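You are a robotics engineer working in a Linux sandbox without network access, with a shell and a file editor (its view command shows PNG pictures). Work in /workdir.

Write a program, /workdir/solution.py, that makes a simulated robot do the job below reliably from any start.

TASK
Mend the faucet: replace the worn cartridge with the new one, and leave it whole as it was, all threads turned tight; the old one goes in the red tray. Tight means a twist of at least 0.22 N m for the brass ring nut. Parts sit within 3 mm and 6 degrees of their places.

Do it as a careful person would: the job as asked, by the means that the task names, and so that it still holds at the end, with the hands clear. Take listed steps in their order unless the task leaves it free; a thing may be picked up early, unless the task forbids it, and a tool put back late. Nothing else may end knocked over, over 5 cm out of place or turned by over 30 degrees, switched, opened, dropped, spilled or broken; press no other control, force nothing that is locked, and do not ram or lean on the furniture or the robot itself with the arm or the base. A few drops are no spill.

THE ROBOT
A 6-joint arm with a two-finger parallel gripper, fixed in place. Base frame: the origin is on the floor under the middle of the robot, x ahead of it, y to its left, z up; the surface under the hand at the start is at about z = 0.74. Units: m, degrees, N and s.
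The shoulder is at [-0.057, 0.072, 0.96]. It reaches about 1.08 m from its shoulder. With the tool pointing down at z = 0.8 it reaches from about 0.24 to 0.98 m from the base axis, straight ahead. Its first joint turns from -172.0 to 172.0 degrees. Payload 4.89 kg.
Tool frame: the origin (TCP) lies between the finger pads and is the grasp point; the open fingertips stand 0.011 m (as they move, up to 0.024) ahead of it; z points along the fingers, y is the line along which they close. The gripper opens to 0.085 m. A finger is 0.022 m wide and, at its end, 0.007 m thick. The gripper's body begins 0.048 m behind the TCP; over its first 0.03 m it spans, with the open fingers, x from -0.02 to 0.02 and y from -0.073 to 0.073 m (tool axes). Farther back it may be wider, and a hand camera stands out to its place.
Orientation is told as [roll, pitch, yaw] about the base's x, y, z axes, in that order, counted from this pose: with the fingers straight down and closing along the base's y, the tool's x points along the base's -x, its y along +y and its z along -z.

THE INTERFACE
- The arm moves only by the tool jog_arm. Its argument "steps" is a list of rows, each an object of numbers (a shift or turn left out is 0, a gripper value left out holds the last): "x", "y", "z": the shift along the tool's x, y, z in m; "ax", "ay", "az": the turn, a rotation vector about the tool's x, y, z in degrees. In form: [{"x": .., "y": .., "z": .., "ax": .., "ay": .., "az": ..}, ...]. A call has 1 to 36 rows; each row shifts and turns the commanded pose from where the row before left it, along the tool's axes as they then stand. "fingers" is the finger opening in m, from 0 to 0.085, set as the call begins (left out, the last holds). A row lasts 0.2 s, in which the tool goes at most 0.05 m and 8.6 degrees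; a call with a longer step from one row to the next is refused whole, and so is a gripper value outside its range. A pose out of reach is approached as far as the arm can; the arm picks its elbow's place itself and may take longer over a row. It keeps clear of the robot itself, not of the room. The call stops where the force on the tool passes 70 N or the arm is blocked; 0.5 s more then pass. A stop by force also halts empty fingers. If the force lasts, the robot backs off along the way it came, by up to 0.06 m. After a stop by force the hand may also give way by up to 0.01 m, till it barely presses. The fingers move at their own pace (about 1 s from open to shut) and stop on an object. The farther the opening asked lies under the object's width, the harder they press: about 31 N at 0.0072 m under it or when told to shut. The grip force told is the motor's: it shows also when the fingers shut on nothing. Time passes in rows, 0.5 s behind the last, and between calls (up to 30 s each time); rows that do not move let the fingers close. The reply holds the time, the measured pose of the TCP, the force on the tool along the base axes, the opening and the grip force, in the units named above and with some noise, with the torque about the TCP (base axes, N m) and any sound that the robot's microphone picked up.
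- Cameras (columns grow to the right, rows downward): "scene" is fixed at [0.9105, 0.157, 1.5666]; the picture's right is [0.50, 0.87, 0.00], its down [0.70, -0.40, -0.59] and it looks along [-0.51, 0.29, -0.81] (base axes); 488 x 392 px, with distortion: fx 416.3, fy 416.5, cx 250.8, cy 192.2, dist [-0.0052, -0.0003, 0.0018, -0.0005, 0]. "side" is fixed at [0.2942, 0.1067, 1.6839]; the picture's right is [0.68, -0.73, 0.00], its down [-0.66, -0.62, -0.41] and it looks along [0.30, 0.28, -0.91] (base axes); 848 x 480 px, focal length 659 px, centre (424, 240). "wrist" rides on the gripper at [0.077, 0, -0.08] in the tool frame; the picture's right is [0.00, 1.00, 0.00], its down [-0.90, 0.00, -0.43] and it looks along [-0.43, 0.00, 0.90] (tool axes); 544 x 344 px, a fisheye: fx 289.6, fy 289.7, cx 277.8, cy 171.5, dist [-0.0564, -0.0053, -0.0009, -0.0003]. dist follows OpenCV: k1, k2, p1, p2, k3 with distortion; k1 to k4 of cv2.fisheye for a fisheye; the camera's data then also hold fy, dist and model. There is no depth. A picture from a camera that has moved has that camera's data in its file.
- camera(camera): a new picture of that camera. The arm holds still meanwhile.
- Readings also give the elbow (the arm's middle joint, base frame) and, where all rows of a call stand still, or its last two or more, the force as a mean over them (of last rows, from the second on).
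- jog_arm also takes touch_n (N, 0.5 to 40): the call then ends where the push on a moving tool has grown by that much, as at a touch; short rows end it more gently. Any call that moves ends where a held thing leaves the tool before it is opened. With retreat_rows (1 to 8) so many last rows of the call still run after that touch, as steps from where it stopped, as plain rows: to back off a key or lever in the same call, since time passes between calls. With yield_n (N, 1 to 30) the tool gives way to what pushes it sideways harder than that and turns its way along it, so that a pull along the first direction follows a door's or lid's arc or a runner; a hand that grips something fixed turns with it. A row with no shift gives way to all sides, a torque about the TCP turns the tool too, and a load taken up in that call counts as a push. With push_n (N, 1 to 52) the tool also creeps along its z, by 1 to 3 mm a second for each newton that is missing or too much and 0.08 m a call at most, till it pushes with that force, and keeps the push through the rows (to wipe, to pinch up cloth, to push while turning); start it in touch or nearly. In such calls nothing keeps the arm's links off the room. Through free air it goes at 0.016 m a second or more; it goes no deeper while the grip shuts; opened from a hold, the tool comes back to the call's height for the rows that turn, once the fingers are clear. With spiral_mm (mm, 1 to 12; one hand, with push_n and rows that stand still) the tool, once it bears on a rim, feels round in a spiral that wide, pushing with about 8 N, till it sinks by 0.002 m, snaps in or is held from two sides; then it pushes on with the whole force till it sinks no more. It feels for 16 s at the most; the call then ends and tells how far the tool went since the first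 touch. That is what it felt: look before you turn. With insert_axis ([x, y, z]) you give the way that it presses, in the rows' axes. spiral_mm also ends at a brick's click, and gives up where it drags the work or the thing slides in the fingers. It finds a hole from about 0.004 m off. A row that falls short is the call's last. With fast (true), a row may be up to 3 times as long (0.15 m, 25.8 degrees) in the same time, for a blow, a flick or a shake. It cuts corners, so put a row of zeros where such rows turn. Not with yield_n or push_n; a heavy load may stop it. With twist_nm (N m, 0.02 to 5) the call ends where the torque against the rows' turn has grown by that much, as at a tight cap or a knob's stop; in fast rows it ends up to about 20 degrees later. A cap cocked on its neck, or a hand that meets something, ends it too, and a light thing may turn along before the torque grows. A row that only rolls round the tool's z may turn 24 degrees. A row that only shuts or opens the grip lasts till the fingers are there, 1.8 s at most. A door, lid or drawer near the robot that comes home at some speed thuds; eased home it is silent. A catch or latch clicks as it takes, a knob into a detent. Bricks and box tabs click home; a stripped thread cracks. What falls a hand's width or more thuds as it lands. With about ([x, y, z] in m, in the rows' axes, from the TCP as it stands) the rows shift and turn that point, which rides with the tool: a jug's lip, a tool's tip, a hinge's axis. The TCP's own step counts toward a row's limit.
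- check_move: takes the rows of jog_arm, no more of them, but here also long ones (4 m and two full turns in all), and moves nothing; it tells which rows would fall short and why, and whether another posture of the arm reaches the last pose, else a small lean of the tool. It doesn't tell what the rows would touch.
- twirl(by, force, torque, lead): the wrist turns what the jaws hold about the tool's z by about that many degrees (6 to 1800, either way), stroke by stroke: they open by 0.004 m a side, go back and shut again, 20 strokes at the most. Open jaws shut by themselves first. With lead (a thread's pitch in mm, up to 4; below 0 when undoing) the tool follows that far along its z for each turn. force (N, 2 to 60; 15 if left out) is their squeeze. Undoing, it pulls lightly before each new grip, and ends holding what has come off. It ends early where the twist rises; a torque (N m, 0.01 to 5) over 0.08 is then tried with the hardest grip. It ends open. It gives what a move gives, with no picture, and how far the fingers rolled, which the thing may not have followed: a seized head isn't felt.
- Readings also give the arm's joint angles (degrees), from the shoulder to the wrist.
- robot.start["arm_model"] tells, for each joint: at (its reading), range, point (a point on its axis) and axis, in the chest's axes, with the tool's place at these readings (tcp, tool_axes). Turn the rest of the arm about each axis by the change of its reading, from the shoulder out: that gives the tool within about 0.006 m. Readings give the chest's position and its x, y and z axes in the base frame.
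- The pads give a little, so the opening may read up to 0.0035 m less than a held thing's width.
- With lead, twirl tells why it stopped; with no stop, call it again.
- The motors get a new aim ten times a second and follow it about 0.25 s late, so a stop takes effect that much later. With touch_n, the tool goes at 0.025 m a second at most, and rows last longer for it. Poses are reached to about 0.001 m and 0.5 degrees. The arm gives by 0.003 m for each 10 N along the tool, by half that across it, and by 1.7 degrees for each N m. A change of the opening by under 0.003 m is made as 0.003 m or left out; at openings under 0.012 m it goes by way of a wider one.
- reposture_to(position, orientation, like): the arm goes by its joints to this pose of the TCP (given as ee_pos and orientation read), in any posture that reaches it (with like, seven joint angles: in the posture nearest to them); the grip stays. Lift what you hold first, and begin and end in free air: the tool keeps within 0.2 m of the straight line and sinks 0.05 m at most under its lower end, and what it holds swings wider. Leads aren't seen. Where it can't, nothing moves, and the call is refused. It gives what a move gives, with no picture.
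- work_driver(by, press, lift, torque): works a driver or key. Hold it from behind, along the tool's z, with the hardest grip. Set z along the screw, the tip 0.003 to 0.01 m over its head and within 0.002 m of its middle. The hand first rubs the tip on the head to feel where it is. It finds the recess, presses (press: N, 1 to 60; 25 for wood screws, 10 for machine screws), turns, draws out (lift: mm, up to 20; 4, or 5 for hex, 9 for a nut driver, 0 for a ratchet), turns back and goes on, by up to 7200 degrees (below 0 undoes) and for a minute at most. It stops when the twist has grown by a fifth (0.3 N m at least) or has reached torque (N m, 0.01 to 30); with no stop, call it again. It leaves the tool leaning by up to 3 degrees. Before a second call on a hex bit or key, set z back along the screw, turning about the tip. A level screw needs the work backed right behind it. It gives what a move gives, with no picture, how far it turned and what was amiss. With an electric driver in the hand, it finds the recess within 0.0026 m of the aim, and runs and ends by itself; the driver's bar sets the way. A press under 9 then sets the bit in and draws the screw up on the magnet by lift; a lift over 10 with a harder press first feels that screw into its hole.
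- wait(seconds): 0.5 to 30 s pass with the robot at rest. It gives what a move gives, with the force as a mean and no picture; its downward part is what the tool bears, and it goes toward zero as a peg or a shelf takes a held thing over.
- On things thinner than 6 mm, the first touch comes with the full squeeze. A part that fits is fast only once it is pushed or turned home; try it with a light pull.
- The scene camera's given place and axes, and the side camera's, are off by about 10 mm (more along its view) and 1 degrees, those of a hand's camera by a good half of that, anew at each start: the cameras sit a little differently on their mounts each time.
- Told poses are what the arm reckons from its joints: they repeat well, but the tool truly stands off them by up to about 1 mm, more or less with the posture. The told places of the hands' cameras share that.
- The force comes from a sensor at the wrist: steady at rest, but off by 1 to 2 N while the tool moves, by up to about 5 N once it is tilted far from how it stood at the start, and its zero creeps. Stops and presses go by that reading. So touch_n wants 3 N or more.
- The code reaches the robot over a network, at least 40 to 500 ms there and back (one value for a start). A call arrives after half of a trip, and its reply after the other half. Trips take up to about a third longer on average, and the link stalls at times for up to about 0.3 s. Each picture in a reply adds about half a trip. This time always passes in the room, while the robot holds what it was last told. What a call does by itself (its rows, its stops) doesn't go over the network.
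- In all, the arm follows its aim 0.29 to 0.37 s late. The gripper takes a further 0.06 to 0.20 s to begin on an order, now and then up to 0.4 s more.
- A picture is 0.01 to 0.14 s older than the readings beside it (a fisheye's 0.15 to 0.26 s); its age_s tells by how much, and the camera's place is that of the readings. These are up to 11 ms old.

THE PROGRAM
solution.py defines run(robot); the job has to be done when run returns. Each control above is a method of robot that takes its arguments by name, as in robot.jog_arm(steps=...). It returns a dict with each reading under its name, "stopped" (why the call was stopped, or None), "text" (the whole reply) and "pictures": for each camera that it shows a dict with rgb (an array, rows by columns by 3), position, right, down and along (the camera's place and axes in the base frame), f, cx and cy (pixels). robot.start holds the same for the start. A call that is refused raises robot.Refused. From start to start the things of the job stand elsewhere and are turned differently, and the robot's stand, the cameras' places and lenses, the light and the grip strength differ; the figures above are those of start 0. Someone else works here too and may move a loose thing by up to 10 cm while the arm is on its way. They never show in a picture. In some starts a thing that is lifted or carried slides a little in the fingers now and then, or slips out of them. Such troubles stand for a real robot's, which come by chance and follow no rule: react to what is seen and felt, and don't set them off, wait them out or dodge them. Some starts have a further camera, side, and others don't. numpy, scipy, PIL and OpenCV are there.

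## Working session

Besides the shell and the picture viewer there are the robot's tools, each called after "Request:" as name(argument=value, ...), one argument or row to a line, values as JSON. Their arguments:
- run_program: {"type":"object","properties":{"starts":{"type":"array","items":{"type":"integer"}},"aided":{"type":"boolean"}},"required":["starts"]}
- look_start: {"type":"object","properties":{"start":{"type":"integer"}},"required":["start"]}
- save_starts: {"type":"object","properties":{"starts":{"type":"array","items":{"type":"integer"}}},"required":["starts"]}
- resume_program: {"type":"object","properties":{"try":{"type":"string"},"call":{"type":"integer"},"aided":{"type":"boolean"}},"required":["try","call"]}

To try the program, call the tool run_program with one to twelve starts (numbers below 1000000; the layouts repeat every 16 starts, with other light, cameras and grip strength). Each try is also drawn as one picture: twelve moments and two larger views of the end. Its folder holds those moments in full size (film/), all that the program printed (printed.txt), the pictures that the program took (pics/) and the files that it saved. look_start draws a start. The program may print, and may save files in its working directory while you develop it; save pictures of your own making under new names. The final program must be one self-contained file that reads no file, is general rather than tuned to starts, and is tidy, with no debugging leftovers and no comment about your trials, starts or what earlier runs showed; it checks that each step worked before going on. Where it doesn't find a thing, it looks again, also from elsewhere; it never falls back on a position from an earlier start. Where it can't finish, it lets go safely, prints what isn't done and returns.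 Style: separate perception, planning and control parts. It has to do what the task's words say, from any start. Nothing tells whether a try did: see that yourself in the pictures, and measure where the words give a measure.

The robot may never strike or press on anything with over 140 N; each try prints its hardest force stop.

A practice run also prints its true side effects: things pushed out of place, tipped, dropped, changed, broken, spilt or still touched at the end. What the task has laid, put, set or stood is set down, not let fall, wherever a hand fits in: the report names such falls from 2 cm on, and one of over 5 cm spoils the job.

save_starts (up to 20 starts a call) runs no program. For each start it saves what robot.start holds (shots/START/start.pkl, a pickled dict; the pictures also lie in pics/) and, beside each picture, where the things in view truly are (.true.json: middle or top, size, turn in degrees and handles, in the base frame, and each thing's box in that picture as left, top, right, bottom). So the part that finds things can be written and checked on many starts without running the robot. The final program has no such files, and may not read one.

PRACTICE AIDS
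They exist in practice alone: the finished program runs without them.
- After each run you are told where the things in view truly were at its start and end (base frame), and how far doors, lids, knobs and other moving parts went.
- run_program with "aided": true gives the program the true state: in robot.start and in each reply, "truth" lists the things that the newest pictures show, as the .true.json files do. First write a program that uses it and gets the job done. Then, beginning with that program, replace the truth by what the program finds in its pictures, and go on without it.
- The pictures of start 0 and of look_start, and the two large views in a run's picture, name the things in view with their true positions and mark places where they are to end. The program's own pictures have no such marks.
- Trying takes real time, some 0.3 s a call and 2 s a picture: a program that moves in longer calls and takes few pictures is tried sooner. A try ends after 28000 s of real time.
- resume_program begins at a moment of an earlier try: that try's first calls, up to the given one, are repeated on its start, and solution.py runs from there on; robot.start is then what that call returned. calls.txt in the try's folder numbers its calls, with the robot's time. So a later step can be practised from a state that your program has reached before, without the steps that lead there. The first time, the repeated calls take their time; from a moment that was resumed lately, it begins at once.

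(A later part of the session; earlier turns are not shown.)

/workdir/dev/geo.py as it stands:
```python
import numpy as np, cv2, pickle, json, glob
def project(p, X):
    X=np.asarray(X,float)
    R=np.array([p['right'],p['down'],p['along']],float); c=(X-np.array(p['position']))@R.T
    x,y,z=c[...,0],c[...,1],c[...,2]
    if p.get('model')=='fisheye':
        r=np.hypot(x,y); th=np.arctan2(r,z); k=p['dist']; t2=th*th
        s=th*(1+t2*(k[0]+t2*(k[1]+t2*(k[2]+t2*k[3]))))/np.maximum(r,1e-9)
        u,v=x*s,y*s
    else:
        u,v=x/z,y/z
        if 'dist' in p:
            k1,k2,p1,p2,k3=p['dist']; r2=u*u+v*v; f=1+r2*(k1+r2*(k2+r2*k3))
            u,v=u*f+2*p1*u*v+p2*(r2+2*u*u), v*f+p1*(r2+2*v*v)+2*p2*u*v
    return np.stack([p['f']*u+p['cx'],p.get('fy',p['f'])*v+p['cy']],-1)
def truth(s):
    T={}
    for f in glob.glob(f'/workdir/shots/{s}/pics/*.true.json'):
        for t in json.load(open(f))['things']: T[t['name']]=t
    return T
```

```bash
cd /workdir; cat src/00_head.py src/10_parts.py src/20_camera.py
```

```text
"""Replaces the cartridge of a single-lever faucet.

Perception calibrates the hand camera on the table's grain and finds every part by
fitting its outline to the pictures.  Planning chooses resting places, grips and routes.
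Control moves the arm and feels each part home.  Job runs the steps and checks each one.
Units are m, degrees and N, in the robot's base frame unless said otherwise.
"""
import copy
from dataclasses import dataclass, field
from functools import cached_property

import cv2
import numpy as np
from scipy import ndimage
from scipy.optimize import least_squares
from scipy.spatial.transform import Rotation

UP = np.array([0.0, 0.0, 1.0])
TABLE_GUESS = 0.74


class Trouble(Exception):
    """A step could not be done."""


def turn(axis, degrees):
    return Rotation.from_euler(axis, degrees, degrees=True).as_matrix()


def heading(degrees):
    return np.array([np.cos(np.radians(degrees)), np.sin(np.radians(degrees)), 0.0])


def bearing(vector):
    return np.degrees(np.arctan2(vector[1], vector[0]))


def wrap(degrees, period=360.0):
    return (degrees + period / 2) % period - period / 2


def at_height(point, z):
    return np.array([point[0], point[1], z], float)


def unit(vectors):
    return vectors / np.maximum(np.linalg.norm(vectors, axis=-1, keepdims=True), 1e-12)


def apart(a, b):
    """Distance between two points as seen from above."""
    return float(np.hypot(a[0] - b[0], a[1] - b[1]))


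# ---------------------------------------------------------------- the parts and the hand

def fingertip(gap):
    """How far the fingertips stand ahead of the TCP at this opening."""
    return np.sqrt(0.0572 ** 2 - (gap / 2 - 0.005) ** 2) - 0.0325


class Lathe:
    """A solid of revolution about z; its (radius, z) profile in mm runs anticlockwise."""

    def __init__(self, profile, spacing=2.5):
        self.profile = np.array(profile, float)
        self.spacing = spacing
        self.section = np.zeros((4 * int(self.profile[:, 1].max()) + 12, 4 * int(self.profile[:, 0].max()) + 12), np.uint8)
        cv2.fillPoly(self.section, [np.round(4 * self.profile + (0, 4)).astype(np.int32)], 1)

    def inside(self, points):
        row = np.clip(np.round(4000 * points[..., 2]).astype(int) + 4, 0, self.section.shape[0] - 1)
        column = np.minimum(np.round(4000 * np.hypot(points[..., 0], points[..., 1])).astype(int), self.section.shape[1] - 1)
        return self.section[row, column] > 0

    def edges(self):
        """Rows of: point, tangent, and the normals of the two faces that meet there."""
        sides = np.roll(self.profile, -1, 0) - self.profile
        normals = unit(sides[:, ::-1] * (1, -1))
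        rows = []

        def spun(flat, angles):
            return np.stack(np.broadcast_arrays(flat[0] * np.cos(angles), flat[0] * np.sin(angles), flat[1]), -1)

        for corner, side, before, normal in zip(self.profile, sides, np.roll(normals, 1, 0), normals):
            angles = np.linspace(0, 2 * np.pi, int(2 * np.pi * corner[0] / self.spacing), endpoint=False)
            rows.append([spun(corner / 1000, angles), spun((1, 0), angles + np.pi / 2),
                         spun(before, angles), spun(normal, angles)])
            angles, count = np.arange(48) * np.pi / 24, int(round(np.linalg.norm(side) / self.spacing))
            for share in (np.arange(count) + 0.5) / max(count, 1) if abs(normal[0]) > 0.1 and corner[0] else ():
                rows.append([spun((corner + share * side) / 1000, angles), spun(unit(side), angles),
                             spun(normal, angles - np.pi / 48), spun(normal, angles + np.pi / 48)])
        return np.concatenate([np.stack(row, 1) for row in rows])


class Block:
    """A box of this middle and size in mm, its x axis raised by `rise`."""

    def __init__(self, middle, size, rise=0.0, spacing=2.5):
        self.middle, self.half = np.array(middle) / 1000, np.array(size) / 2000
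        self.axes = turn("y", -rise)
        self.spacing = spacing / 1000

    def inside(self, points):
        return (np.abs((points - self.middle) @ self.axes) < self.half).all(-1)

    def edges(self):
        rows = []
        for along in range(3):
            u, v = (along + 1) % 3, (along + 2) % 3
            count = max(1, int(2 * self.half[along] / self.spacing))
            for share in (np.arange(count) + 0.5) * 2 / count - 1:
                for a, b in ((1, 1), (1, -1), (-1, 1), (-1, -1)):
                    tangent, first, second = self.axes[:, along], a * self.axes[:, u], b * self.axes[:, v]
                    point = self.middle + share * self.half[along] * tangent + self.half[u] * first + self.half[v] * second
                    rows.append([point, tangent, first, second])
        return np.array(rows)


class Shape:
    """A union of solids, in a frame at the middle of the part's foot."""

    def __init__(self, *solids):
        self.solids = solids
        self.points, self.tangents, first, second = np.concatenate([s.edges() for s in solids]).transpose(1, 0, 2)
        self.faces = np.stack([first, second])
        self.crease = (first * second).sum(-1) < np.cos(np.radians(35))
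        self.low, self.high = self.points.min(0), self.points.max(0)
        self.middle = np.array([0.0, 0.0, self.high[2] / 2])

    def inside(self, points):
        return np.any([solid.inside(points) for solid in self.solids], 0)

    def outline(self, eye):
        """Points and tangents of the creases and the silhouette that an eye at this place sees."""
        sight = unit(eye - self.points)
        front = (self.faces * sight).sum(-1) > 0
        drawn = np.flatnonzero((front[0] != front[1]) | (self.crease & front[0]))
        start = self.points[drawn] + 0.0007 * unit(self.faces[:, drawn].sum(0))
        path = start[:, None] + sight[drawn, None] * (np.arange(1, 19)[:, None] ** 1.35 * 0.0012)
        drawn = drawn[~self.inside(path).any(1)]
        return self.points[drawn], self.tangents[drawn]


LEVER = Shape(Lathe([(0, 0), (19.5, 0), (20, 21), (17, 26.3), (0, 26.3)]), Block((48, 0, 26), (63, 16, 4), rise=11))
DOME = Shape(Lathe([(24.5, 0), (26.7, 0), (26.7, 17), (25, 24), (22, 28), (16, 31), (13, 31), (13, 29), (24.5, 19)]))
NUT = Shape(Lathe([(20.5, 0), (23.1, 0), (23.1, 16), (12.7, 16), (12.7, 13.7), (20.5, 13.7)]))
CARTRIDGE = Shape(Lathe([(0, 0), (17.2, 0), (17.2, 41.5), (12, 41.5), (12, 53), (0, 53)]),
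                  Block((0, 0, 65.2), (9, 9, 24.4)), Block((0, -18.5, 34), (6, 3, 10)))
TRAY = Shape(*[Block((x, 0, 14), (3, 84, 28), spacing=4) for x in (-53.5, 53.5)],
             *[Block((0, y, 14), (94, 3, 28), spacing=4) for y in (-48.5, 48.5)])
BOARD = (Block((28.5, 0, 8.2), (165, 99, 16.4), spacing=5), *[Block((26, y, 1), (24, 22, 2), spacing=4) for y in (-61, 61)])
BODY = Shape(*BOARD, Lathe([(0, 16), (30, 16), (30, 20), (26, 20), (26, 86), (20, 86), (20, 97), (0, 97)], spacing=4),
             Block((80, 0, 66), (120, 20, 20), rise=15, spacing=5))
WHOLE = Shape(*BOARD, Lathe([(0, 16), (30, 16), (30, 20), (26, 20), (26.5, 103), (25, 110), (19.5, 116), (20, 142),
                             (17, 147.3), (0, 147.3)], spacing=4), Block((48, 0, 147), (63, 16, 4), rise=11))


# ---------------------------------------------------------------- perception: cameras

EDGE_BINS = 12
EDGE_CONTRAST = 0.03


class View:
    """A picture with its camera.  `mount` corrects the camera's told pose."""

    def __init__(self, picture, mount=np.zeros(6)):
        self.picture = picture
        self.rgb = np.asarray(picture["rgb"])
        self.focal = np.array([picture["f"], picture.get("fy", picture["f"])], float)
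        self.centre = np.array([picture["cx"], picture["cy"]], float) - 0.5
        self.fisheye = picture.get("model") == "fisheye"
        self.dist = np.asarray(picture.get("dist", np.zeros(5)), float)
        told = np.array([picture["right"], picture["down"], picture["along"]], float).T
        self.told_axes = Rotation.from_matrix(told).as_matrix()
        self.set_mount(mount)
        self.usable = np.pad(np.ones(np.subtract(self.rgb.shape[:2], 4), bool), 2)

    def set_mount(self, mount):
        self.position = np.asarray(self.picture["position"], float) + self.told_axes @ mount[:3]
        self.axes = self.told_axes @ Rotation.from_rotvec(mount[3:]).as_matrix()

    def _radius(self, angle):
        return angle * np.polyval(np.append(self.dist[3::-1], 1.0), angle * angle)

    def project(self, points):
        local = (np.asarray(points) - self.position) @ self.axes
        if self.fisheye:
            side = np.maximum(np.hypot(local[..., 0], local[..., 1]), 1e-9)
            angle = np.minimum(np.arctan2(side, local[..., 2]), 1.4)
            flat = local[..., :2] * (self._radius(angle) / side)[..., None]
        else:
            flat = local[..., :2] / np.maximum(local[..., 2:], 1e-3)
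            squared = np.minimum((flat ** 2).sum(-1, keepdims=True), 2.0)
            flat = flat * (1 + self.dist[0] * squared + self.dist[1] * squared ** 2)
        return flat * self.focal + self.centre

    def rays(self, pixels):
        flat = (np.asarray(pixels, float) - self.centre) / self.focal
        if self.fisheye:
            radius = np.maximum(np.linalg.norm(flat, axis=-1, keepdims=True), 1e-9)
            angle = radius
            for _ in range(8):
                angle = angle * radius / self._radius(angle)
            local = np.concatenate([flat / radius * np.sin(angle), np.cos(angle)], -1)
        else:
            local = unit(np.concatenate([flat, np.ones_like(flat[..., :1])], -1))
        return local @ self.axes.T

    def on_plane(self, pixels, z):
        rays = self.rays(pixels)
        return self.position + rays * (z - self.position[2]) / np.minimum(rays[..., 2:], -1e-3)

    def hide_hand(self, tcp, tool, gap):
        """Marks as unusable the pixels of the fingers and of the lens's dark rim."""
        rows, columns = np.indices(self.usable.shape)
        reach = np.hypot(*((np.dstack([columns, rows]) - self.centre) / self.focal).T).T
        hidden = (reach > 0.9).astype(np.uint8)
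        tip = fingertip(gap) + 0.002
        for side in (-1, 1):
            for inner, outer, back, front, half in ((gap / 2 - 0.001, gap / 2 + 0.010, -0.02, tip, 0.013),
                                                    (gap / 2 - 0.001, gap / 2 + 0.022, -0.04, tip - 0.02, 0.016),
                                                    (0.0, gap / 2 + 0.05, -0.06, tip - 0.04, 0.021)):
                corners = np.array([(x, side * y, z) for x in (-half, half)
                                    for y in np.linspace(inner, outer, 4) for z in (back, front)])
                hull = cv2.convexHull(self.project(tcp + corners @ tool.T).astype(np.int32))
                cv2.fillConvexPoly(hidden, hull, 1)
        self.usable &= cv2.dilate(hidden, np.ones((5, 5), np.uint8)) == 0

    def sample(self, image, points, border=0.0):
        """The values of a picture-sized array at a 2-d array of points."""
        pixels = self.project(points).astype(np.float32)
        return cv2.remap(image, pixels[..., 0], pixels[..., 1], cv2.INTER_LINEAR,
                         borderMode=cv2.BORDER_CONSTANT, borderValue=border)

    def sees(self, points):
        return self.sample(self.usable.astype(np.uint8) * 255, points) == 255

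    @cached_property
    def halved(self):
        """The same view with half as many rows and columns."""
        small = copy.copy(self)
        for cached in ("_slopes", "broad_edges", "colours"):
            small.__dict__.pop(cached, None)
        size = (self.rgb.shape[1] // 2, self.rgb.shape[0] // 2)
        small.rgb = cv2.resize(self.rgb, size, interpolation=cv2.INTER_AREA)
        small.usable = cv2.resize(self.usable.astype(np.float32), size, interpolation=cv2.INTER_AREA) > 0.9
        small.focal, small.centre = self.focal / 2, self.centre / 2 - 0.25
        return small

    @cached_property
    def colours(self):
        """Masks of the colours that matter, judged against the table's wood in the same picture."""
        logs = np.log(cv2.GaussianBlur(self.rgb.astype(np.float32), (0, 0), 0.8) + 6)
        redness, yellowness, light = logs[..., 0] - logs[..., 1], logs[..., 1] - logs[..., 2], logs[..., 1]
        woody = self.usable & (np.abs(redness - 0.25) < 0.22) & (np.abs(yellowness - 0.45) < 0.25) & (light > np.median(light))
        wood = [np.median(channel[woody]) if woody.any() else usual
                for channel, usual in ((redness, 0.22), (yellowness, 0.42), (light, 5.0))]
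        redness, yellowness, light = redness - wood[0], yellowness - wood[1], light - wood[2]
        return {"red": (redness > 0.4) & (yellowness < 0.1),
                "blue": (redness < -0.4) & (yellowness < -0.7),
                "brass": (yellowness > 0.2) & (redness < 0.4),
                "wood": (np.abs(redness) < 0.11) & (np.abs(yellowness) < 0.2) & (light > -1.1)}

    @cached_property
    def _slopes(self):
        """The structure tensor of the colours, relative to the brightness around."""
        smooth = cv2.GaussianBlur(self.rgb.astype(np.float32), (0, 0), 0.8)
        light = 8 * (cv2.GaussianBlur(smooth.mean(-1), (0, 0), 3.0) + 30)[..., None]
        dx, dy = cv2.Sobel(smooth, -1, 1, 0) / light, cv2.Sobel(smooth, -1, 0, 1) / light
        return np.dstack([(dx * dx).sum(-1), (dx * dy).sum(-1), (dy * dy).sum(-1)])

    @staticmethod
    def _across(tensor, normals):
        x, y = normals[..., 0], normals[..., 1]
        across = np.maximum(tensor[..., 0] * x * x + 2 * tensor[..., 1] * x * y + tensor[..., 2] * y * y, 0)
        return np.maximum(np.sqrt(across) - 1.5 * np.sqrt(np.maximum(tensor[..., 0] + tensor[..., 2] - across, 0)), 0)

    def edge_across(self, pixels, normals):
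        """The strength of edges with these normals at a 2-d array of pixels."""
        pixels = pixels.astype(np.float32)
        return self._across(cv2.remap(self._slopes, pixels[..., 0], pixels[..., 1], cv2.INTER_LINEAR), normals)

    @cached_property
    def broad_edges(self):
        """One map for each direction of how near and how clear such an edge is."""
        maps = []
        for angle in np.arange(EDGE_BINS) * 180 / EDGE_BINS:
            edge = self._across(self._slopes, heading(angle)).astype(np.float32)
            maps.append(cv2.GaussianBlur(cv2.dilate(edge / (edge + EDGE_CONTRAST), np.ones((3, 3))), (0, 0), 1.0))
        return np.array(maps)


class Grid:
    """Square cells on the table: rows run along y, columns along x."""

    def __init__(self, middle, half_x, half_y, cell):
        self.cell = cell
        self.origin = np.array([middle[0] - half_x, middle[1] - half_y])
        self.shape = (int(2 * half_y / cell) + 1, int(2 * half_x / cell) + 1)

    def point(self, column, row, z):
        x, y = self.origin[0] + self.cell * np.asarray(column), self.origin[1] + self.cell * np.asarray(row)
        return np.stack(np.broadcast_arrays(x, y, z), -1)

    def points(self, z):
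        rows, columns = np.indices(self.shape)
        return self.point(columns, rows, z)

    def index(self, points):
        """Column and row, not rounded."""
        return (np.asarray(points)[..., :2] - self.origin) / self.cell

    def read(self, values, points):
        column, row = np.moveaxis(self.index(points), -1, 0)
        return ndimage.map_coordinates(values, [np.atleast_1d(row), np.atleast_1d(column)], order=1)


def grain_map(view, grid, z):
    """The table's fine texture from above, without shading, and where it is seen."""
    points = grid.points(z)
    grey = np.log(view.sample(view.rgb.astype(np.float32), points).mean(-1) + 8)
    seen = view.sees(points) & (np.linalg.norm(points - view.position, axis=-1) < 1.6 * (view.position[2] - z))
    grain = cv2.GaussianBlur(grey, (0, 0), 1.0) - cv2.GaussianBlur(grey, (0, 0), 4.0)
    return np.tanh(grain / 0.03) * seen, ndimage.binary_erosion(seen, iterations=6)


def grain_matches(first, second, grid, z, search):
    """Pairs of table points at which two grain maps look alike, and how sharply."""
    (a, a_seen), (b, b_seen) = first, second
    half, found = 18, []
    both = ndimage.minimum_filter(a_seen & b_seen, 2 * half + 1)
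    edge = half + search
    for row in range(edge, grid.shape[0] - edge, half):
        for column in range(edge, grid.shape[1] - edge, half):
            if not both[row, column]:
                continue
            patch = a[row - half:row + half + 1, column - half:column + half + 1]
            window = b[row - edge:row + edge + 1, column - edge:column + edge + 1]
            score = cv2.matchTemplate(window, patch, cv2.TM_CCOEFF_NORMED)
            _, best, _, (u, v) = cv2.minMaxLoc(score)
            if best < 0.5 or not (0 < u < 2 * search and 0 < v < 2 * search):
                continue
            s = score[v - 1:v + 2, u - 1:u + 2].astype(float)
            cross = (s[0, 2] + s[2, 0] - s[0, 0] - s[2, 2]) / 4
            curve = np.array([[2 * s[1, 1] - s[1, 0] - s[1, 2], cross], [cross, 2 * s[1, 1] - s[0, 1] - s[2, 1]]])
            if np.linalg.eigvalsh(curve)[0] < 0.003:
                continue
            step = np.clip(np.linalg.solve(curve, [(s[1, 2] - s[1, 0]) / 2, (s[2, 1] - s[0, 1]) / 2]), -1, 1)
            found.append((grid.point(column, row, z),
                          grid.point(column + u - search + step[0], row + v - search + step[1], z),
                          np.linalg.cholesky(curve / np.trace(curve)).T))
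    return [np.array(part) for part in zip(*found)]


def calibrate(views, middle):
    """The hand camera's mount and the table's height that make the views of the table agree.

    Also returns the number of table patches that then agree to within half a millimetre.
    """
    grid = Grid(middle, 0.30, 0.22, 0.001)
    prior = np.array([0, 0, 0, 0, 0, 0, TABLE_GUESS])
    spread = np.array([0.006, 0.006, 0.006, 0.012, 0.012, 0.012, 0.005])
    estimate, agreeing = prior, 0
    for search, tolerance in ((28, 0.003), (8, 0.0008), (3, 0.0003)):
        maps = [grain_map(view, grid, estimate[6]) for view in views]
        pairs = []
        for i, j in zip(*np.triu_indices(len(views), 1)):
            found = grain_matches(maps[i], maps[j], grid, estimate[6], search)
            if found:
                pairs.append((views[i], views[j], views[i].project(found[0]), views[j].project(found[1]), found[2]))
        if not pairs:
            break

        def misfit(guess):
            for view in views:
                view.set_mount(guess[:6])
            gaps = [np.einsum("nij,nj->ni", weight, (a.on_plane(in_a, guess[6]) - b.on_plane(in_b, guess[6]))[:, :2])
                    for a, b, in_a, in_b, weight in pairs]
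            return np.append(np.concatenate(gaps) / tolerance, (guess - prior) / spread)

        estimate = least_squares(misfit, estimate, loss="cauchy", x_scale=spread, max_nfev=25).x
        agreeing = int((np.hypot(*misfit(estimate)[:-7].reshape(-1, 2).T) * tolerance < 0.0005).sum())
    return estimate[:6], float(estimate[6]), agreeing
```

```bash
cd /workdir; cat src/30_fit.py src/40_find.py; cat dev/t_cal.py dev/t_ov.py dev/t_find.py
```

```text
# ---------------------------------------------------------------- perception: outlines

@dataclass
class Pose:
    """Where a shape stands, and the share of its outline that the pictures bear out."""
    position: np.ndarray
    axes: np.ndarray = field(default_factory=lambda: np.eye(3))
    score: float = 0.0

    @property
    def yaw(self):
        return bearing(self.axes[:, 0])

    @property
    def tilt(self):
        return np.degrees(np.arccos(np.clip(self.axes[2, 2], -1, 1)))

    def place(self, points):
        return self.position + np.asarray(points) @ self.axes.T

    def local(self, points):
        return (np.asarray(points) - self.position) @ self.axes

    def moved(self, step, pivot):
        """After a shift step[:3] and a turn step[3:] (radians) about the pivot."""
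        spin = Rotation.from_rotvec(step[3:]).as_matrix()
        return Pose(pivot + spin @ (self.position - pivot) + step[:3], spin @ self.axes)


def drawn_outline(view, shape, pose):
    """The outline's points in the room, their pixels, and its normals in the picture."""
    points, tangents = shape.outline(pose.local(view.position))
    points = pose.place(points)
    pixels = view.project(points)
    along = unit(view.project(points + 0.0005 * tangents @ pose.axes.T) - pixels)
    return points, pixels, along[:, ::-1] * (1, -1)


def sweep(shape, pose, shifts, views):
    """A rough outline score of the shape for each of these small shifts from its pose."""
    total, count = np.zeros(len(shifts)), np.zeros(len(shifts))
    for view in views:
        _, pixels, normals = drawn_outline(view, shape, pose)
        pixels, normals = pixels[::2], normals[::2]
        middle = pose.place(shape.middle)
        spots = np.round(pixels + (view.project(middle + shifts) - view.project(middle))[:, None]).astype(int)
        column, row = np.clip(spots[..., 0], 0, view.rgb.shape[1] - 1), np.clip(spots[..., 1], 0, view.rgb.shape[0] - 1)
        bins = np.round(np.arctan2(normals[:, 1], normals[:, 0]) / np.pi * EDGE_BINS).astype(int) % EDGE_BINS
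        usable = view.usable[row, column]
        total += (view.broad_edges[bins, row, column] * usable).sum(1)
        count += 0.2 * len(pixels) + 0.8 * usable.sum(1)
    return total / np.maximum(count, 1)


def nearest_edges(view, shape, pose, reach):
    """For each usable outline point: the point, the picture's edge near it, its normal, offset and strength."""
    points, pixels, normals = drawn_outline(view, shape, pose)
    usable = view.sees(points[None])[0] if len(points) else []
    points, pixels, normals = points[usable], pixels[usable], normals[usable]
    if not len(points):
        return points, pixels, normals, np.zeros(0), np.zeros(0)
    offsets = np.arange(-reach - 0.5, reach + 0.75, 0.5)
    edge = view.edge_across(pixels[:, None] + offsets[:, None] * normals[:, None], normals[:, None])
    before, here, after = edge[:, :-2], edge[:, 1:-1], edge[:, 2:]
    strength = here / (here + EDGE_CONTRAST) * ((here >= before) & (here > after))
    pick = np.arange(len(points)), (strength * np.exp(-0.5 * (offsets[1:-1] / reach) ** 2)).argmax(1)
    offset = offsets[1:-1][pick[1]] + 0.25 * np.clip(
        (after - before)[pick] / np.maximum((2 * here - before - after)[pick], 1e-9), -1, 1)
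    return points, pixels + offset[:, None] * normals, normals, offset, strength[pick]


def outline_score(shape, pose, views):
    found = [nearest_edges(view, shape, pose, 2.0) for view in views]
    offset, strength = (np.concatenate([f[k] for f in found]) for k in (3, 4))
    return float((strength * np.exp(-0.5 * (offset / 1.0) ** 2)).sum() / max(len(offset), 50))


def fit_outline(shape, start, views, spread, frame=np.eye(3), reaches=(5, 4, 3, 2, 2)):
    """The pose near `start` that fits the pictures best.

    `spread` tells how far it may be off: along (mm) and about (degrees) the axes of `frame`.
    """
    pivot = start.place(shape.middle)
    basis = np.kron(np.eye(2), frame) * np.append(np.array(spread[:3]) / 1000, np.radians(spread[3:]))
    amounts = np.zeros(6)
    for reach in reaches:
        pose = start.moved(basis @ amounts, pivot)
        slopes, misses, weights = [], [], []
        for view in views:
            points, edges, normals, offset, strength = nearest_edges(view, shape, pose, reach)
            shifted = [points + step[:3] + np.cross(step[3:], points - pivot) for step in 0.01 * basis.T]
            slopes.append(((view.project(shifted) - view.project(points)) * normals).sum(-1).T / 0.01)
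            misses.append(offset)
            weights.append(strength ** 2)
        slopes, misses, weights = np.concatenate(slopes), np.concatenate(misses), np.concatenate(weights)
        step = np.zeros(6)
        for _ in range(4):
            trust = 0.5 * weights / (1 + ((misses - slopes @ step) / (0.35 * reach)) ** 2)
            step = np.linalg.solve((slopes.T * trust) @ slopes + np.eye(6), (slopes.T * trust) @ misses - amounts)
        amounts += step
    pose = start.moved(basis @ amounts, pivot)
    pose.score = outline_score(shape, pose, views)
    return pose


# ---------------------------------------------------------------- perception: finding things

def colour_share(shape, pose, views, colour):
    """How much of the shape's silhouette has this colour."""
    coloured = seen = 0
    for view in views:
        mask = np.zeros(view.usable.shape, np.uint8)
        cv2.fillConvexPoly(mask, cv2.convexHull(view.project(pose.place(shape.points[::5])).astype(np.int32)), 1)
        mask = (mask > 0) & view.usable
        coloured, seen = coloured + view.colours[colour][mask].sum(), seen + mask.sum()
    return coloured / max(seen, 50)


def colour_blobs(view, colour, least_area, grid, z):
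    """The middles of the patches of a colour that are no mere lines, largest first."""
    mask = view.sample(view.colours[colour].astype(np.uint8), grid.points(z)) > 0
    labels, count = ndimage.label(ndimage.binary_opening(mask, iterations=max(1, round(0.008 / grid.cell))))
    areas = ndimage.sum(mask, labels, np.arange(1, count + 1)) * grid.cell ** 2
    return [grid.point(*ndimage.center_of_mass(labels == k + 1)[::-1], z) for k in np.argsort(-areas) if areas[k] > least_area]


def bare_table(views, grid, z, near):
    """The cells that show bare wood, as far as they join up with the table around `near`."""
    points = grid.points(z)
    seen = np.array([view.sees(points) for view in views])
    wood = np.array([view.sample(view.colours["wood"].astype(np.uint8), points) > 0 for view in views]) & seen
    bare = (wood.sum(0) >= 2) & (wood.sum(0) > 0.45 * seen.sum(0))
    labels, _ = ndimage.label(ndimage.binary_opening(bare, iterations=3))
    around = labels[(np.linalg.norm(points - near, axis=-1) < 0.15) & (labels > 0)]
    if not len(around):
        raise Trouble("no bare table is to be seen")
    return ndimage.binary_closing(np.pad(labels == np.bincount(around).argmax(), 2), iterations=1)[2:-2, 2:-2]


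def rough_poses(shape, guesses, views, half, step, keep):
    """The best few poses within `half` along x and y of any of the guesses."""
    line = np.arange(-half, half + step / 2, step)
    shifts = np.array([(x, y, 0.0) for x in line for y in line])
    hits = []
    for guess in guesses:
        scores = sweep(shape, guess, shifts, views)
        hits.append(Pose(guess.position + shifts[scores.argmax()], guess.axes, scores.max()))
    kept = []
    for hit in sorted(hits, key=lambda pose: -pose.score):
        if len(kept) < keep and all(np.abs(hit.place(shape.points[::50]) - other.place(shape.points[::50])).max() > 0.012
                                    for other in kept):
            kept.append(hit)
    return kept


def settle(shape, rough, views, spread):
    """Fits a rough pose, first to the halved pictures and then to the whole ones."""
    pose = fit_outline(shape, rough, [view.halved for view in views], spread, reaches=(4, 3, 2))
    return fit_outline(shape, pose, views, spread, reaches=(3, 2, 2))


def tiles(middle, radius, pitch):
    """Points `pitch` apart that cover a disc."""
    line = pitch * np.arange(-np.ceil(radius / pitch - 0.5), np.ceil(radius / pitch - 0.5) + 1)
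    return [middle + (x, y, 0.0) for x in line for y in line if np.hypot(x, y) <= radius + pitch / 2]


def find_faucet(views, middle, radius):
    """The whole faucet on its board, somewhere around `middle` on the table."""
    small = [view.halved.halved for view in views]
    guesses = [Pose(spot, turn("z", yaw)) for spot in tiles(middle, radius, 0.12) for yaw in range(0, 360, 8)]
    fits = []
    for rough in rough_poses(WHOLE, guesses, small, 0.06, 0.006, 10):
        rough = fit_outline(WHOLE, rough, small, (8, 8, 3, 0.3, 0.3, 5), reaches=(3, 2))
        fits.append(settle(WHOLE, rough, views, (5, 5, 3, 0.3, 0.3, 3)))
    return max(fits, key=lambda pose: pose.score)


def find_tray(views, grid, z):
    """The red tray, or None."""
    fits = []
    for view in views:
        for spot in colour_blobs(view, "red", 0.003, grid, z + 0.014)[:1]:
            guesses = [Pose(at_height(spot, z), turn("z", yaw)) for yaw in range(0, 180, 6)]
            fits += [settle(TRAY, rough, views, (6, 6, 0.5, 0.3, 0.3, 5))
                     for rough in rough_poses(TRAY, guesses, [v.halved for v in views], 0.036, 0.004, 3)]
    for pose in fits:
        pose.score *= colour_share(TRAY, pose, views, "red")
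    return max((pose for pose in fits if pose.score > 0.15), key=lambda pose: pose.score, default=None)

import sys,time,glob; sys.path.insert(0,'/workdir/dev')
from show import *
exec(''.join(open(f).read() for f in sorted(glob.glob('/workdir/src/*.py'))))
np.set_printoptions(precision=2,suppress=True,linewidth=170)
def tool_of(d): return Rotation.from_euler('xyz',d['orientation'],degrees=True).as_matrix()@np.diag([-1.,1,-1])
def mkview(d,mount=np.zeros(6)):
    v=View(d['pictures']['wrist'],mount); v.hide_hand(np.array(d['ee_pos']),tool_of(d),d['finger_gap']); return v
def tr(d): return {t['name']:t for t in d['truth']}
def cal(run,sel=None):
    L=load(run); F=tr(L[0][1])['chrome dome cover']['centre']
    V=[mkview(d) for t,d in L if t=='survey']
    if sel: V=[V[i] for i in sel]
    t=time.time(); m,z,n=calibrate(V,np.array(F)+[-0.05,-0.05,0])
    print(run,sel,m[:3]*1000,np.degrees(m[3:]),round(z,4),n,round(time.time()-t,1))
    return m,z
if __name__=='__main__':
    for run in ('011_start1','012_start2','012_start5'):
        m,z=cal(run); cal(run,[0,2,4,6,7]); cal(run,[1,3,5,6]);cal(run,[0,1,2,3,4])
from t_cal import *
import os
def calc(run):
    f=f'/workdir/tmp/cal_{run}.npy'
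    if not os.path.exists(f):
        m,z=cal(run); np.save(f,np.append(m,z))
    c=np.load(f); return c[:6],c[6]
NAMES=dict(lever='chrome lever',dome='chrome dome cover',nut='brass ring nut',worn='worn cartridge',new='new cartridge',tray='red tray')
SH=dict(lever=LEVER,dome=DOME,nut=NUT,worn=CARTRIDGE,new=CARTRIDGE)
def tpose(d,n):
    t=tr(d).get(NAMES[n])
    if t is None: return None
    c=np.array(t['centre'],float); y=t['yaw']
    if n=='lever': c-=0.03*heading(y)
    if n in('worn','new'): c-=0.001*heading(y-90)
    c[2]=t['foot_top_z'][0]
    return c,turn('z',y)
def overlay(v,shape,p,R,half=0.05,size=400,mid=None):
    mid=p+R@((shape.low+shape.high)/2) if mid is None else mid
    c=v.project(mid); r=half*v.focal[0]/np.linalg.norm(mid-v.position); s=size/2/r
    M=np.array([[s,0,size/2-s*c[0]],[0,s,size/2-s*c[1]]]); im=cv2.warpAffine(v.rgb,M,(size,size),flags=cv2.INTER_CUBIC)
    P,T=shape.outline((v.position-p)@R)
    for u in v.project(p+P@R.T): cv2.circle(im,tuple(np.round((u*s+M[:,2])*8).astype(int).tolist()),9,(0,255,0),-1,cv2.LINE_AA,3)
    return im
if __name__=='__main__':
    run='012_start5'; m,z=calc(run); L=load(run); ims=[]
    def get(tag,k=0): return [d for t,d in L if t==tag][k]
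    for tag,k,n,h in (('faucet',1,'lever',0.06),('survey',2,'lever',0.06),('hand_lever',0,'lever',0.04),('left_dome',0,'dome',0.04),('hand_dome',0,'dome',0.04),('survey',2,'dome',0.045),('left_nut',0,'nut',0.035),('hand_nut',0,'nut',0.035),('newview',1,'new',0.04),('newview',2,'new',0.04),('left_dome',0,'new',0.05)):
        d=get(tag,k); ims.append(overlay(mkview(d,m),SH[n],*tpose(d,n),half=h))
    d=get('survey',6); p,R=tpose(d,'dome'); ims.append(overlay(mkview(d,m),BOARD,at_height(p,0.74),R,half=0.1))
    mont(ims,4)
from t_ov import *
import geo
if 'scene' in sys.argv:
  for s in sorted(map(int,os.listdir('/workdir/shots'))):
    d=pickle.load(open(f'/workdir/shots/{s}/start.pkl','rb')); T=geo.truth(s); out=''
    for c in ('scene','side'):
        if c not in d['pictures']: continue
        v=View(d['pictures'][c]); g=Grid((0.5,0),0.6,1.0,0.004)
        r=colour_blobs(v,'red',0.005,g,0.755); b=colour_blobs(v,'blue',0.0005,g,0.77)
        out+=f" {c} red {[round(apart(x,T['red tray'].get('top') or T['red tray']['centre'])*1000) for x in r]} blue {[round(apart(x,T['new cartridge']['centre'])*1000) for x in b]}"
    print(s,out)
else:
  ims=[]
  for run in ('011_start1','012_start2','012_start5'):
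    m,z=calc(run); L=load(run); F=at_height(tr(L[0][1])['chrome dome cover']['centre'],z)
    S=[d for t,d in L if t=='survey']
    for sel in ([0,1],[0,2],[7,6]):
        V=[mkview(S[i]) for i in sel]; t=time.time()
        p=find_faucet(V,at_height(F+[0.05,-0.07,0],0.74),0.17); print(run,sel,(p.position-F)*1000,round(p.yaw,1),round(p.score,2),round(time.time()-t,1))
    V=[mkview(d,m) for d in S]; p=fit_outline(WHOLE,p,V,(5,5,3,.3,.3,3)); print('  all',(p.position-F)*1000,round(p.yaw,1),round(p.score,2))
    g=Grid(F+[-0.03,-0.03,0],0.4,0.3,0.0025)
    for i in (0,2,6):
        t=time.time();q=find_tray(V[i:i+1],g,z); print('  tray',q and ((q.position-tr(L[0][1])['red tray']['centre'])*1000,round(q.yaw),round(q.score,2)),round(time.time()-t,1))
    b=bare_table(V,g,z,F); im=V[6].sample(V[6].rgb,g.points(z)); im[b&~ndimage.binary_erosion(b)]=(0,255,0)
    ims+=[cv2.resize(im[::-1],(533,400))]
  ims+=[overlay(V[2],BODY,F,np.eye(3),0.13,mid=F+[0.04,0,0.05]),overlay(V[6],BODY,F,np.eye(3),0.13,mid=F+[0.04,0,0.05]),overlay(V[2],TRAY,q.position,q.axes,0.08)]
  mont(ims,3)
```

```bash
cd /workdir; cat dev/lib.py dev/jlib.py dev/show.py; diff dev/aided.py dev/jlib.py | head -50
```

```text
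import numpy as np, cv2, pickle
from scipy.spatial.transform import Rotation as Rot
np.set_printoptions(precision=4, suppress=True, linewidth=160)
R0 = np.diag([-1., 1., -1.])
def rot_of(o): return Rot.from_euler('xyz', o, degrees=True).as_matrix() @ R0
def down(yaw, pitch=0., roll=0.):
    return Rot.from_euler('xyz', [roll, pitch, yaw], degrees=True).as_matrix() @ R0
class A:
    def __init__(s, robot):
        s.r = robot; s.last = robot.start; s.log=[]; s.truth={}
        s.note(robot.start,'start')
    def note(s, d, tag, full=False):
        s.last = d
        for t in (d.get('truth') or []):
            if isinstance(t,dict): s.truth[t['name']] = t
        if tag!='go' or d['stopped']: print(f"[{tag}] t={d['t']:.1f} p={d['ee_pos']} o={d['orientation']} F={d.get('mean force',d['ft_force'])} T={d['ft_torque']} gap={d['finger_gap']} g={d['grip_force']} j6={d['joint angles'][-1]}")
        extra=[l for l in d['text'].split('\n') if not l.startswith(('t:','ee_pos','orientation','ft_','finger_gap','grip_force','joint angles','elbow','chest','joints allow','mean force'))]
        if extra: print('      ',' | '.join(extra)[:420])
        return d
    @property
    def p(s): return np.array(s.last['ee_pos'])
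    @property
    def R(s): return rot_of(s.last['orientation'])
    def rows(s, p, R, v=0.04, w=8.):
        p0, Rc = s.p, s.R
        rv = Rot.from_matrix(Rc.T @ R).as_rotvec(degrees=True)
        if np.hypot(rv[0],rv[1])<1e-3 : pass
        n = int(max(1, np.ceil(np.linalg.norm(p - p0) / v), np.ceil(np.linalg.norm(rv) / w)))
        out = []
        for i in range(n):
            d = Rc.T @ ((p - p0) / n)
            out.append(dict(x=d[0], y=d[1], z=d[2], ax=rv[0]/n, ay=rv[1]/n, az=rv[2]/n))
            Rc = Rc @ Rot.from_rotvec(rv / n, degrees=True).as_matrix()
        return [{k: float(x) for k, x in r.items()} for r in out]
    def go(s, p, R=None, v=0.04, w=8., tag='go', hold=0, **kw):
        R = s.R if R is None else R
        rows = s.rows(np.array(p, float), R, v, w)+[{'x':0.}]*hold
        while rows:
            d = s.note(s.r.jog_arm(steps=rows[:36], **kw), tag); rows = rows[36:]
            if d['stopped']: break
        return d
    def jog(s, steps, tag='jog', **kw): return s.note(s.r.jog_arm(steps=steps, **kw), tag)
    def grip(s, g, n=3): return s.jog([{'x':0.}]*n, tag=f'grip{g}', fingers=g)
    def pic(s, cam='wrist', tag='pic'):
        d = s.r.camera(camera=cam)
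        for t in (d.get('truth') or []): s.truth[t['name']] = t
        s.log.append((tag,dict(s.last, **d)))
        return d['pictures'][cam]
    def save(s): pickle.dump(s.log, open('log.pkl','wb'))
    def aim(s, target, dist, yaw, pitch=0., roll=0.):
        R = down(yaw, pitch, roll)
        c = np.array([0.077, 0, -0.08]); al = np.array([-0.43, 0, 0.903])
        return np.array(target) - R @ (c + al * dist), R
    def tell(s,*names):
        s.pic('wrist','tell')
        for n in names:
            for k,t in s.truth.items():
                if n in k: print('   TRUE',k,t.get('centre'),t.get('yaw'),t.get('tilt'),t.get('foot_top_z'))
Z = lambda z: np.array([0,0,z])
H = lambda n: [{'x':0.}]*n
NAMES=dict(lever='chrome lever',dome='chrome dome cover',nut='brass ring nut',worn='worn cartridge',new='new cartridge',tray='red tray')
HT=dict(lever=0.036,dome=0.031,nut=0.016,worn=0.078,new=0.078)
GZ=dict(lever=0.026,dome=0.026,nut=0.024,worn=0.079,new=0.079)
WD=dict(lever=0.04,dome=0.053,nut=0.046,worn=0.009,new=0.009)
class J(A):
    def note(s,d,tag,full=False):
        s.last=d
        ex=[l for l in d['text'].split('\n') if not l.startswith(('t:','ee_pos','orientation','ft_','finger_gap','grip_force','joint angles','elbow','chest','joints allow','mean force'))]
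        if tag!='go' or ex: print(f"[{tag}] t={d['t']:.0f} z={d['ee_pos'][2]} F={d.get('mean force',d['ft_force'])} Tz={d['ft_torque'][2]} gap={d['finger_gap']}",' | '.join(ex)[:(300 if tag=='twirl' else 45)])
        return d
    def pic(s,cam='wrist',tag='pic'):
        s.truth={k:v for k,v in s.truth.items()}
        d=s.r.camera(camera=cam)
        for t in (d.get('truth') or []):
            o=s.truth.get(t['name'],{})
            if t['name']=='red tray' and 'top' in t: t=dict(t,centre=t['top'])
            if o and 'tube' not in t['name'] and t['name']!=NAMES.get(s.held) and np.hypot(*(np.array(o['centre'])-t['centre'])[:2])>0.004: print('   MOVED',t['name'],o['centre'],o['yaw'],'->',t['centre'],t['yaw'],t.get('tilt'),'t',s.last['t'])
            s.truth[t['name']]=t
        s.log.append((tag,dict(s.last,**d)))
    held=None
    def pose(s,n):
        t=s.truth[NAMES[n]]; c=np.array(t['centre'],float); y=np.radians(t['yaw'])
        if n=='lever': c[:2]-=0.03*np.array([np.cos(y),np.sin(y)])
        if n in('worn','new'): c[:2]-=0.001*np.array([np.sin(y),-np.cos(y)])
        if n!='tray': c[2]=t['foot_top_z'][0]
        return c,t['yaw'],t.get('tilt',0)
    def yaw(s):
        j=s.last['joint angles']; y=s.last['orientation'][2]
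        return y+360*round((j[0]-j[6]-y)/360)
    def turn_to(s,yaw,dz=0.,**kw):
        d=yaw-s.yaw(); n=int(np.ceil(abs(d)/20))
        if abs(d)>1: return s.jog([{'az':-d/n,'z':-dz/n}]*n,**dict(dict(tag='go'),**kw))
    def inhand(s,n,tag):
        s.pic('wrist','hand_'+n); c,y,ti=s.pose(n)
        o=s.R.T@(c-s.p)
        print(f'   HAND {tag} {n}',np.round(o*1000,1),'yaw',round((y-s.yaw()+180)%360-180,1),'tilt',ti)
        return c,y
    def holding(s,n): return abs(s.last['finger_gap']-WD[n])<0.004 and s.last['grip_force']>10
    def hop(s,xy,z,yaw,**kw):
        if s.p[2]<0.945: s.go([*s.p[:2],0.96],s.R)
        if abs(yaw-s.yaw())>100: s.turn_to(yaw)
        s.go([*xy[:2],0.96],down(yaw),**kw)
        if z!=0.96: return s.go([*xy[:2],z],down(yaw),hold=1)
    def pick(s,n,yawf):
        for k in range(4):
            s.held=None
            s.pic('scene','scene')
            c,y,ti=s.pose(n)
            s.hop(c,max(c[2]+GZ[n]+0.04,0.80),yawf(y),fingers=0.085); s.pic('wrist','over_'+n)
            c,y,ti=s.pose(n)
            if ti>15: print('LYING',n,s.truth[NAMES[n]]); raise RuntimeError
            s.go(c+Z(GZ[n]),down(yawf(y)),fingers=WD[n]+0.02,v=0.02,hold=2)
            s.grip(0.0,2); s.held=n; s.inhand(n,'gripped')
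            s.go([*s.p[:2],s.p[2]+0.012],s.R,v=0.004)
            s.go([*s.p[:2],0.96],s.R,v=0.02,hold=1)
            if s.holding(n): s.inhand(n,'lifted'); return
            s.pic('scene','scene'); s.pic('wrist','slip');print('   SLIP in lift',n,s.truth[NAMES[n]]); s.jog(H(1),fingers=0.085,tag='go')
        raise RuntimeError
    def bring(s,n,yawf,xy,z,yaw):
        for k in range(4):
            if k or s.held!=n: s.pick(n,yawf)
            yw=yaw() if callable(yaw) else yaw
            s.hop(xy,z,yw)
            if s.holding(n): return s.inhand(n,'brought')
            s.pic('scene','scene'); s.pic('wrist','slip');print('   SLIP in carry',n,s.truth[NAMES[n]])
        raise RuntimeError
    def put(s,n,yawf,xy,z0,yaw):
        s.bring(n,yawf,xy,z0+GZ[n]+0.012,yaw)
        s.go(s.p-Z(0.025),s.R,v=0.002,touch_n=4,tag='set'); s.jog(H(2),fingers=WD[n]+0.02,tag='go'); s.go(s.p+Z(0.05),s.R); s.pic('wrist','left_'+n); s.held=None
import pickle,sys,cv2,numpy as np
def load(run): return pickle.load(open(f'/workdir/runs/{run}/log.pkl','rb'))
def mont(ims,cols,sc=1.0,out='/workdir/tmp/m.png'):
    ims=[cv2.resize(np.ascontiguousarray(i),None,fx=sc,fy=sc,interpolation=cv2.INTER_CUBIC if sc>1 else cv2.INTER_AREA) for i in ims]
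    ims=[i if i.ndim==3 else np.dstack([i]*3) for i in ims]
    h=max(i.shape[0] for i in ims); w=max(i.shape[1] for i in ims)
    M=np.zeros((h*((len(ims)+cols-1)//cols),w*cols,3),np.uint8)
    for k,i in enumerate(ims): M[k//cols*h:k//cols*h+i.shape[0],k%cols*w:k%cols*w+i.shape[1]]=i
    cv2.imwrite(out,M[...,::-1])
70,145d69
< def spots(a,F):
<     obs=[(a.pose('new')[0][:2],0.085),(a.pose('tray')[0][:2],0.13)]; out=[]
<     for n in range(3):
<         best=None
<         for x in np.arange(-0.25,0.1,0.01):
<             for y in np.arange(-0.17,0.03,0.01):
<                 p=F[:2]+[x,y]; pts=[p,p+[0.05,0]] if n==0 else [p]
<                 if any(np.linalg.norm(q-o)<r for o,r in obs for q in pts): continue
<                 if any(np.hypot(max(F[0]-0.045-q[0],0),max(abs(q[1]-F[1])-0.05,0))<0.075 for q in pts): continue
<                 c=np.hypot(x,y)
<                 if best is None or c<best[0]: best=(c,p,pts)
<         out.append(best[1]); obs+=[(q,0.09) for q in best[2]]
<     return out
< def survey(a,F):
<     for off,yaw,pitch,d in (((0,-0.05),0,0,0.36),((-0.05,-0.05),45,0,0.33),((-0.02,-0.03),90,-10,0.33),((0,-0.05),135,0,0.33),((0,-0.05),180,0,0.33),((-0.05,-0.08),180,20,0.30),((-0.05,-0.08),90,20,0.30),((-0.08,-0.08),0,20,0.30)):
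<         p,R=a.aim([F[0]+off[0],F[1]+off[1],0.76],d,yaw,pitch); a.go(p,R,hold=1); a.pic('wrist','survey')
<     for yaw in (0,90,180):
<         a.go([F[0],F[1],0.94],down(yaw),hold=1); a.pic('wrist','faucet')
<     a.go([F[0],F[1],0.96],down(90))
< def run(robot):
<     a=J(robot); a.pic('scene','scene')
<     try: job(a,robot)
<     except RuntimeError: print('GAVE UP')
<     a.save()
< def job(a,robot):
<     if robot.start['t']>1: pass
<     F=a.pose('dome')[0]; a.go([F[0]-0.08,F[1]-0.08,1.05],down(0)); survey(a,F)
<     S=spots(a,F); print(S)
<     a.put('lever',lambda y:y,S[0],0.74,0)
<     a.put('dome',lambda y:0,S[1],0.74,0)
<     a.hop(F,0.90,0); a.pic('wrist','nut_on')
<     a.turn_to(-90); z=0.851
<     for k in range(6):
<         a.go([F[0],F[1],z],down(-90),fingers=0.06,hold=2); a.grip(0.0,1); a.held='nut'
<         a.turn_to(180,0.0015*0.75,tag='undo'); z=a.p[2]
<         d=a.go(a.p+Z(0.005),a.R,v=0.001,touch_n=6,tag='pull')
<         if not d['stopped']: break
<         a.go([F[0],F[1],z],a.R); a.jog(H(1),fingers=0.06,tag='go'); a.turn_to(-90)
<     a.go([F[0],F[1],0.96],a.R,v=0.02,hold=1)
<     if not a.holding('nut'): a.pic('wrist','slip'); print('   SLIP after twirl',a.truth[NAMES['nut']]); a.held=None
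<     a.put('nut',lambda y:0,S[2],0.74,0)
<     a.pic('scene','scene')
<     a.put('worn',lambda y:(y+45)%90-45,a.pose('tray')[0],0.744,0)
<     C=a.pose('new')[0]
<     for yaw in (0,60,120,180):
<         a.hop(C,0.87,yaw,fingers=0.085) if yaw==0 else a.go([C[0],C[1],0.87],down(yaw),hold=1)
<         a.pic('wrist','newview')
<     a.go([C[0],C[1],0.96],down(90))
<     def yw():
```

```bash
cd /workdir/dev; sed -i "s/tr(L\[0\]\[1\])\['red tray'\]\['centre'\]/(lambda t:t.get('top') or t['centre'])(tr(L[0][1])['red tray'])/" t_find.py; time python t_find.py
```

```text
011_start1 [0, 1] [-2.02  1.34  9.85] -0.4 0.41 3.7
011_start1 [0, 2] [-10.42  -0.15   0.76] 0.4 0.29 4.3
011_start1 [7, 6] [52.25  2.3   0.92] -179.9 0.41 4.0
  all [52.04 -1.04  0.99] -180.0 0.33
  tray (array([-1.88,  0.46, -4.34]), 177, np.float64(0.38)) 0.2
  tray (array([-0.05, -0.59, -4.49]), 179, np.float64(0.38)) 0.1
  tray (array([-0.03,  1.11, -4.48]), 177, np.float64(0.36)) 0.1
012_start2 [0, 1] [-3.12 -2.35  7.45] 0.8 0.37 4.0
012_start2 [0, 2] [-3.51 -2.39  8.94] 0.9 0.33 3.8
012_start2 [7, 6] [-3.82 -2.92  4.45] 2.6 0.33 3.7
  all [-0.32 -0.33  1.73] -0.1 0.4
  tray (array([-2.52,  2.84, -5.29]), 167, np.float64(0.32)) 0.1
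  tray (array([-0.86, -0.1 , -5.42]), 166, np.float64(0.34)) 0.1
  tray (array([-2.64,  0.62, -5.06]), 165, np.float64(0.38)) 0.1
012_start5 [0, 1] [-3.48 -4.72  9.11] 0.4 0.46 3.7
012_start5 [0, 2] [-1.53 -4.41  6.26] 0.3 0.42 3.8
012_start5 [7, 6] [-3.16 -1.91  4.24] 3.1 0.35 3.8
  all [-0.41  0.52  1.04] 0.3 0.47
  tray (array([ 4.56, -1.23, -5.09]), 5, np.float64(0.33)) 0.1
  tray (array([ 3.32,  1.84, -5.16]), 7, np.float64(0.36)) 0.1
  tray (array([ 3.45,  0.56, -5.07]), 8, np.float64(0.33)) 0.1
real	0m38.118s
user	0m36.922s
sys	0m0.856s
```

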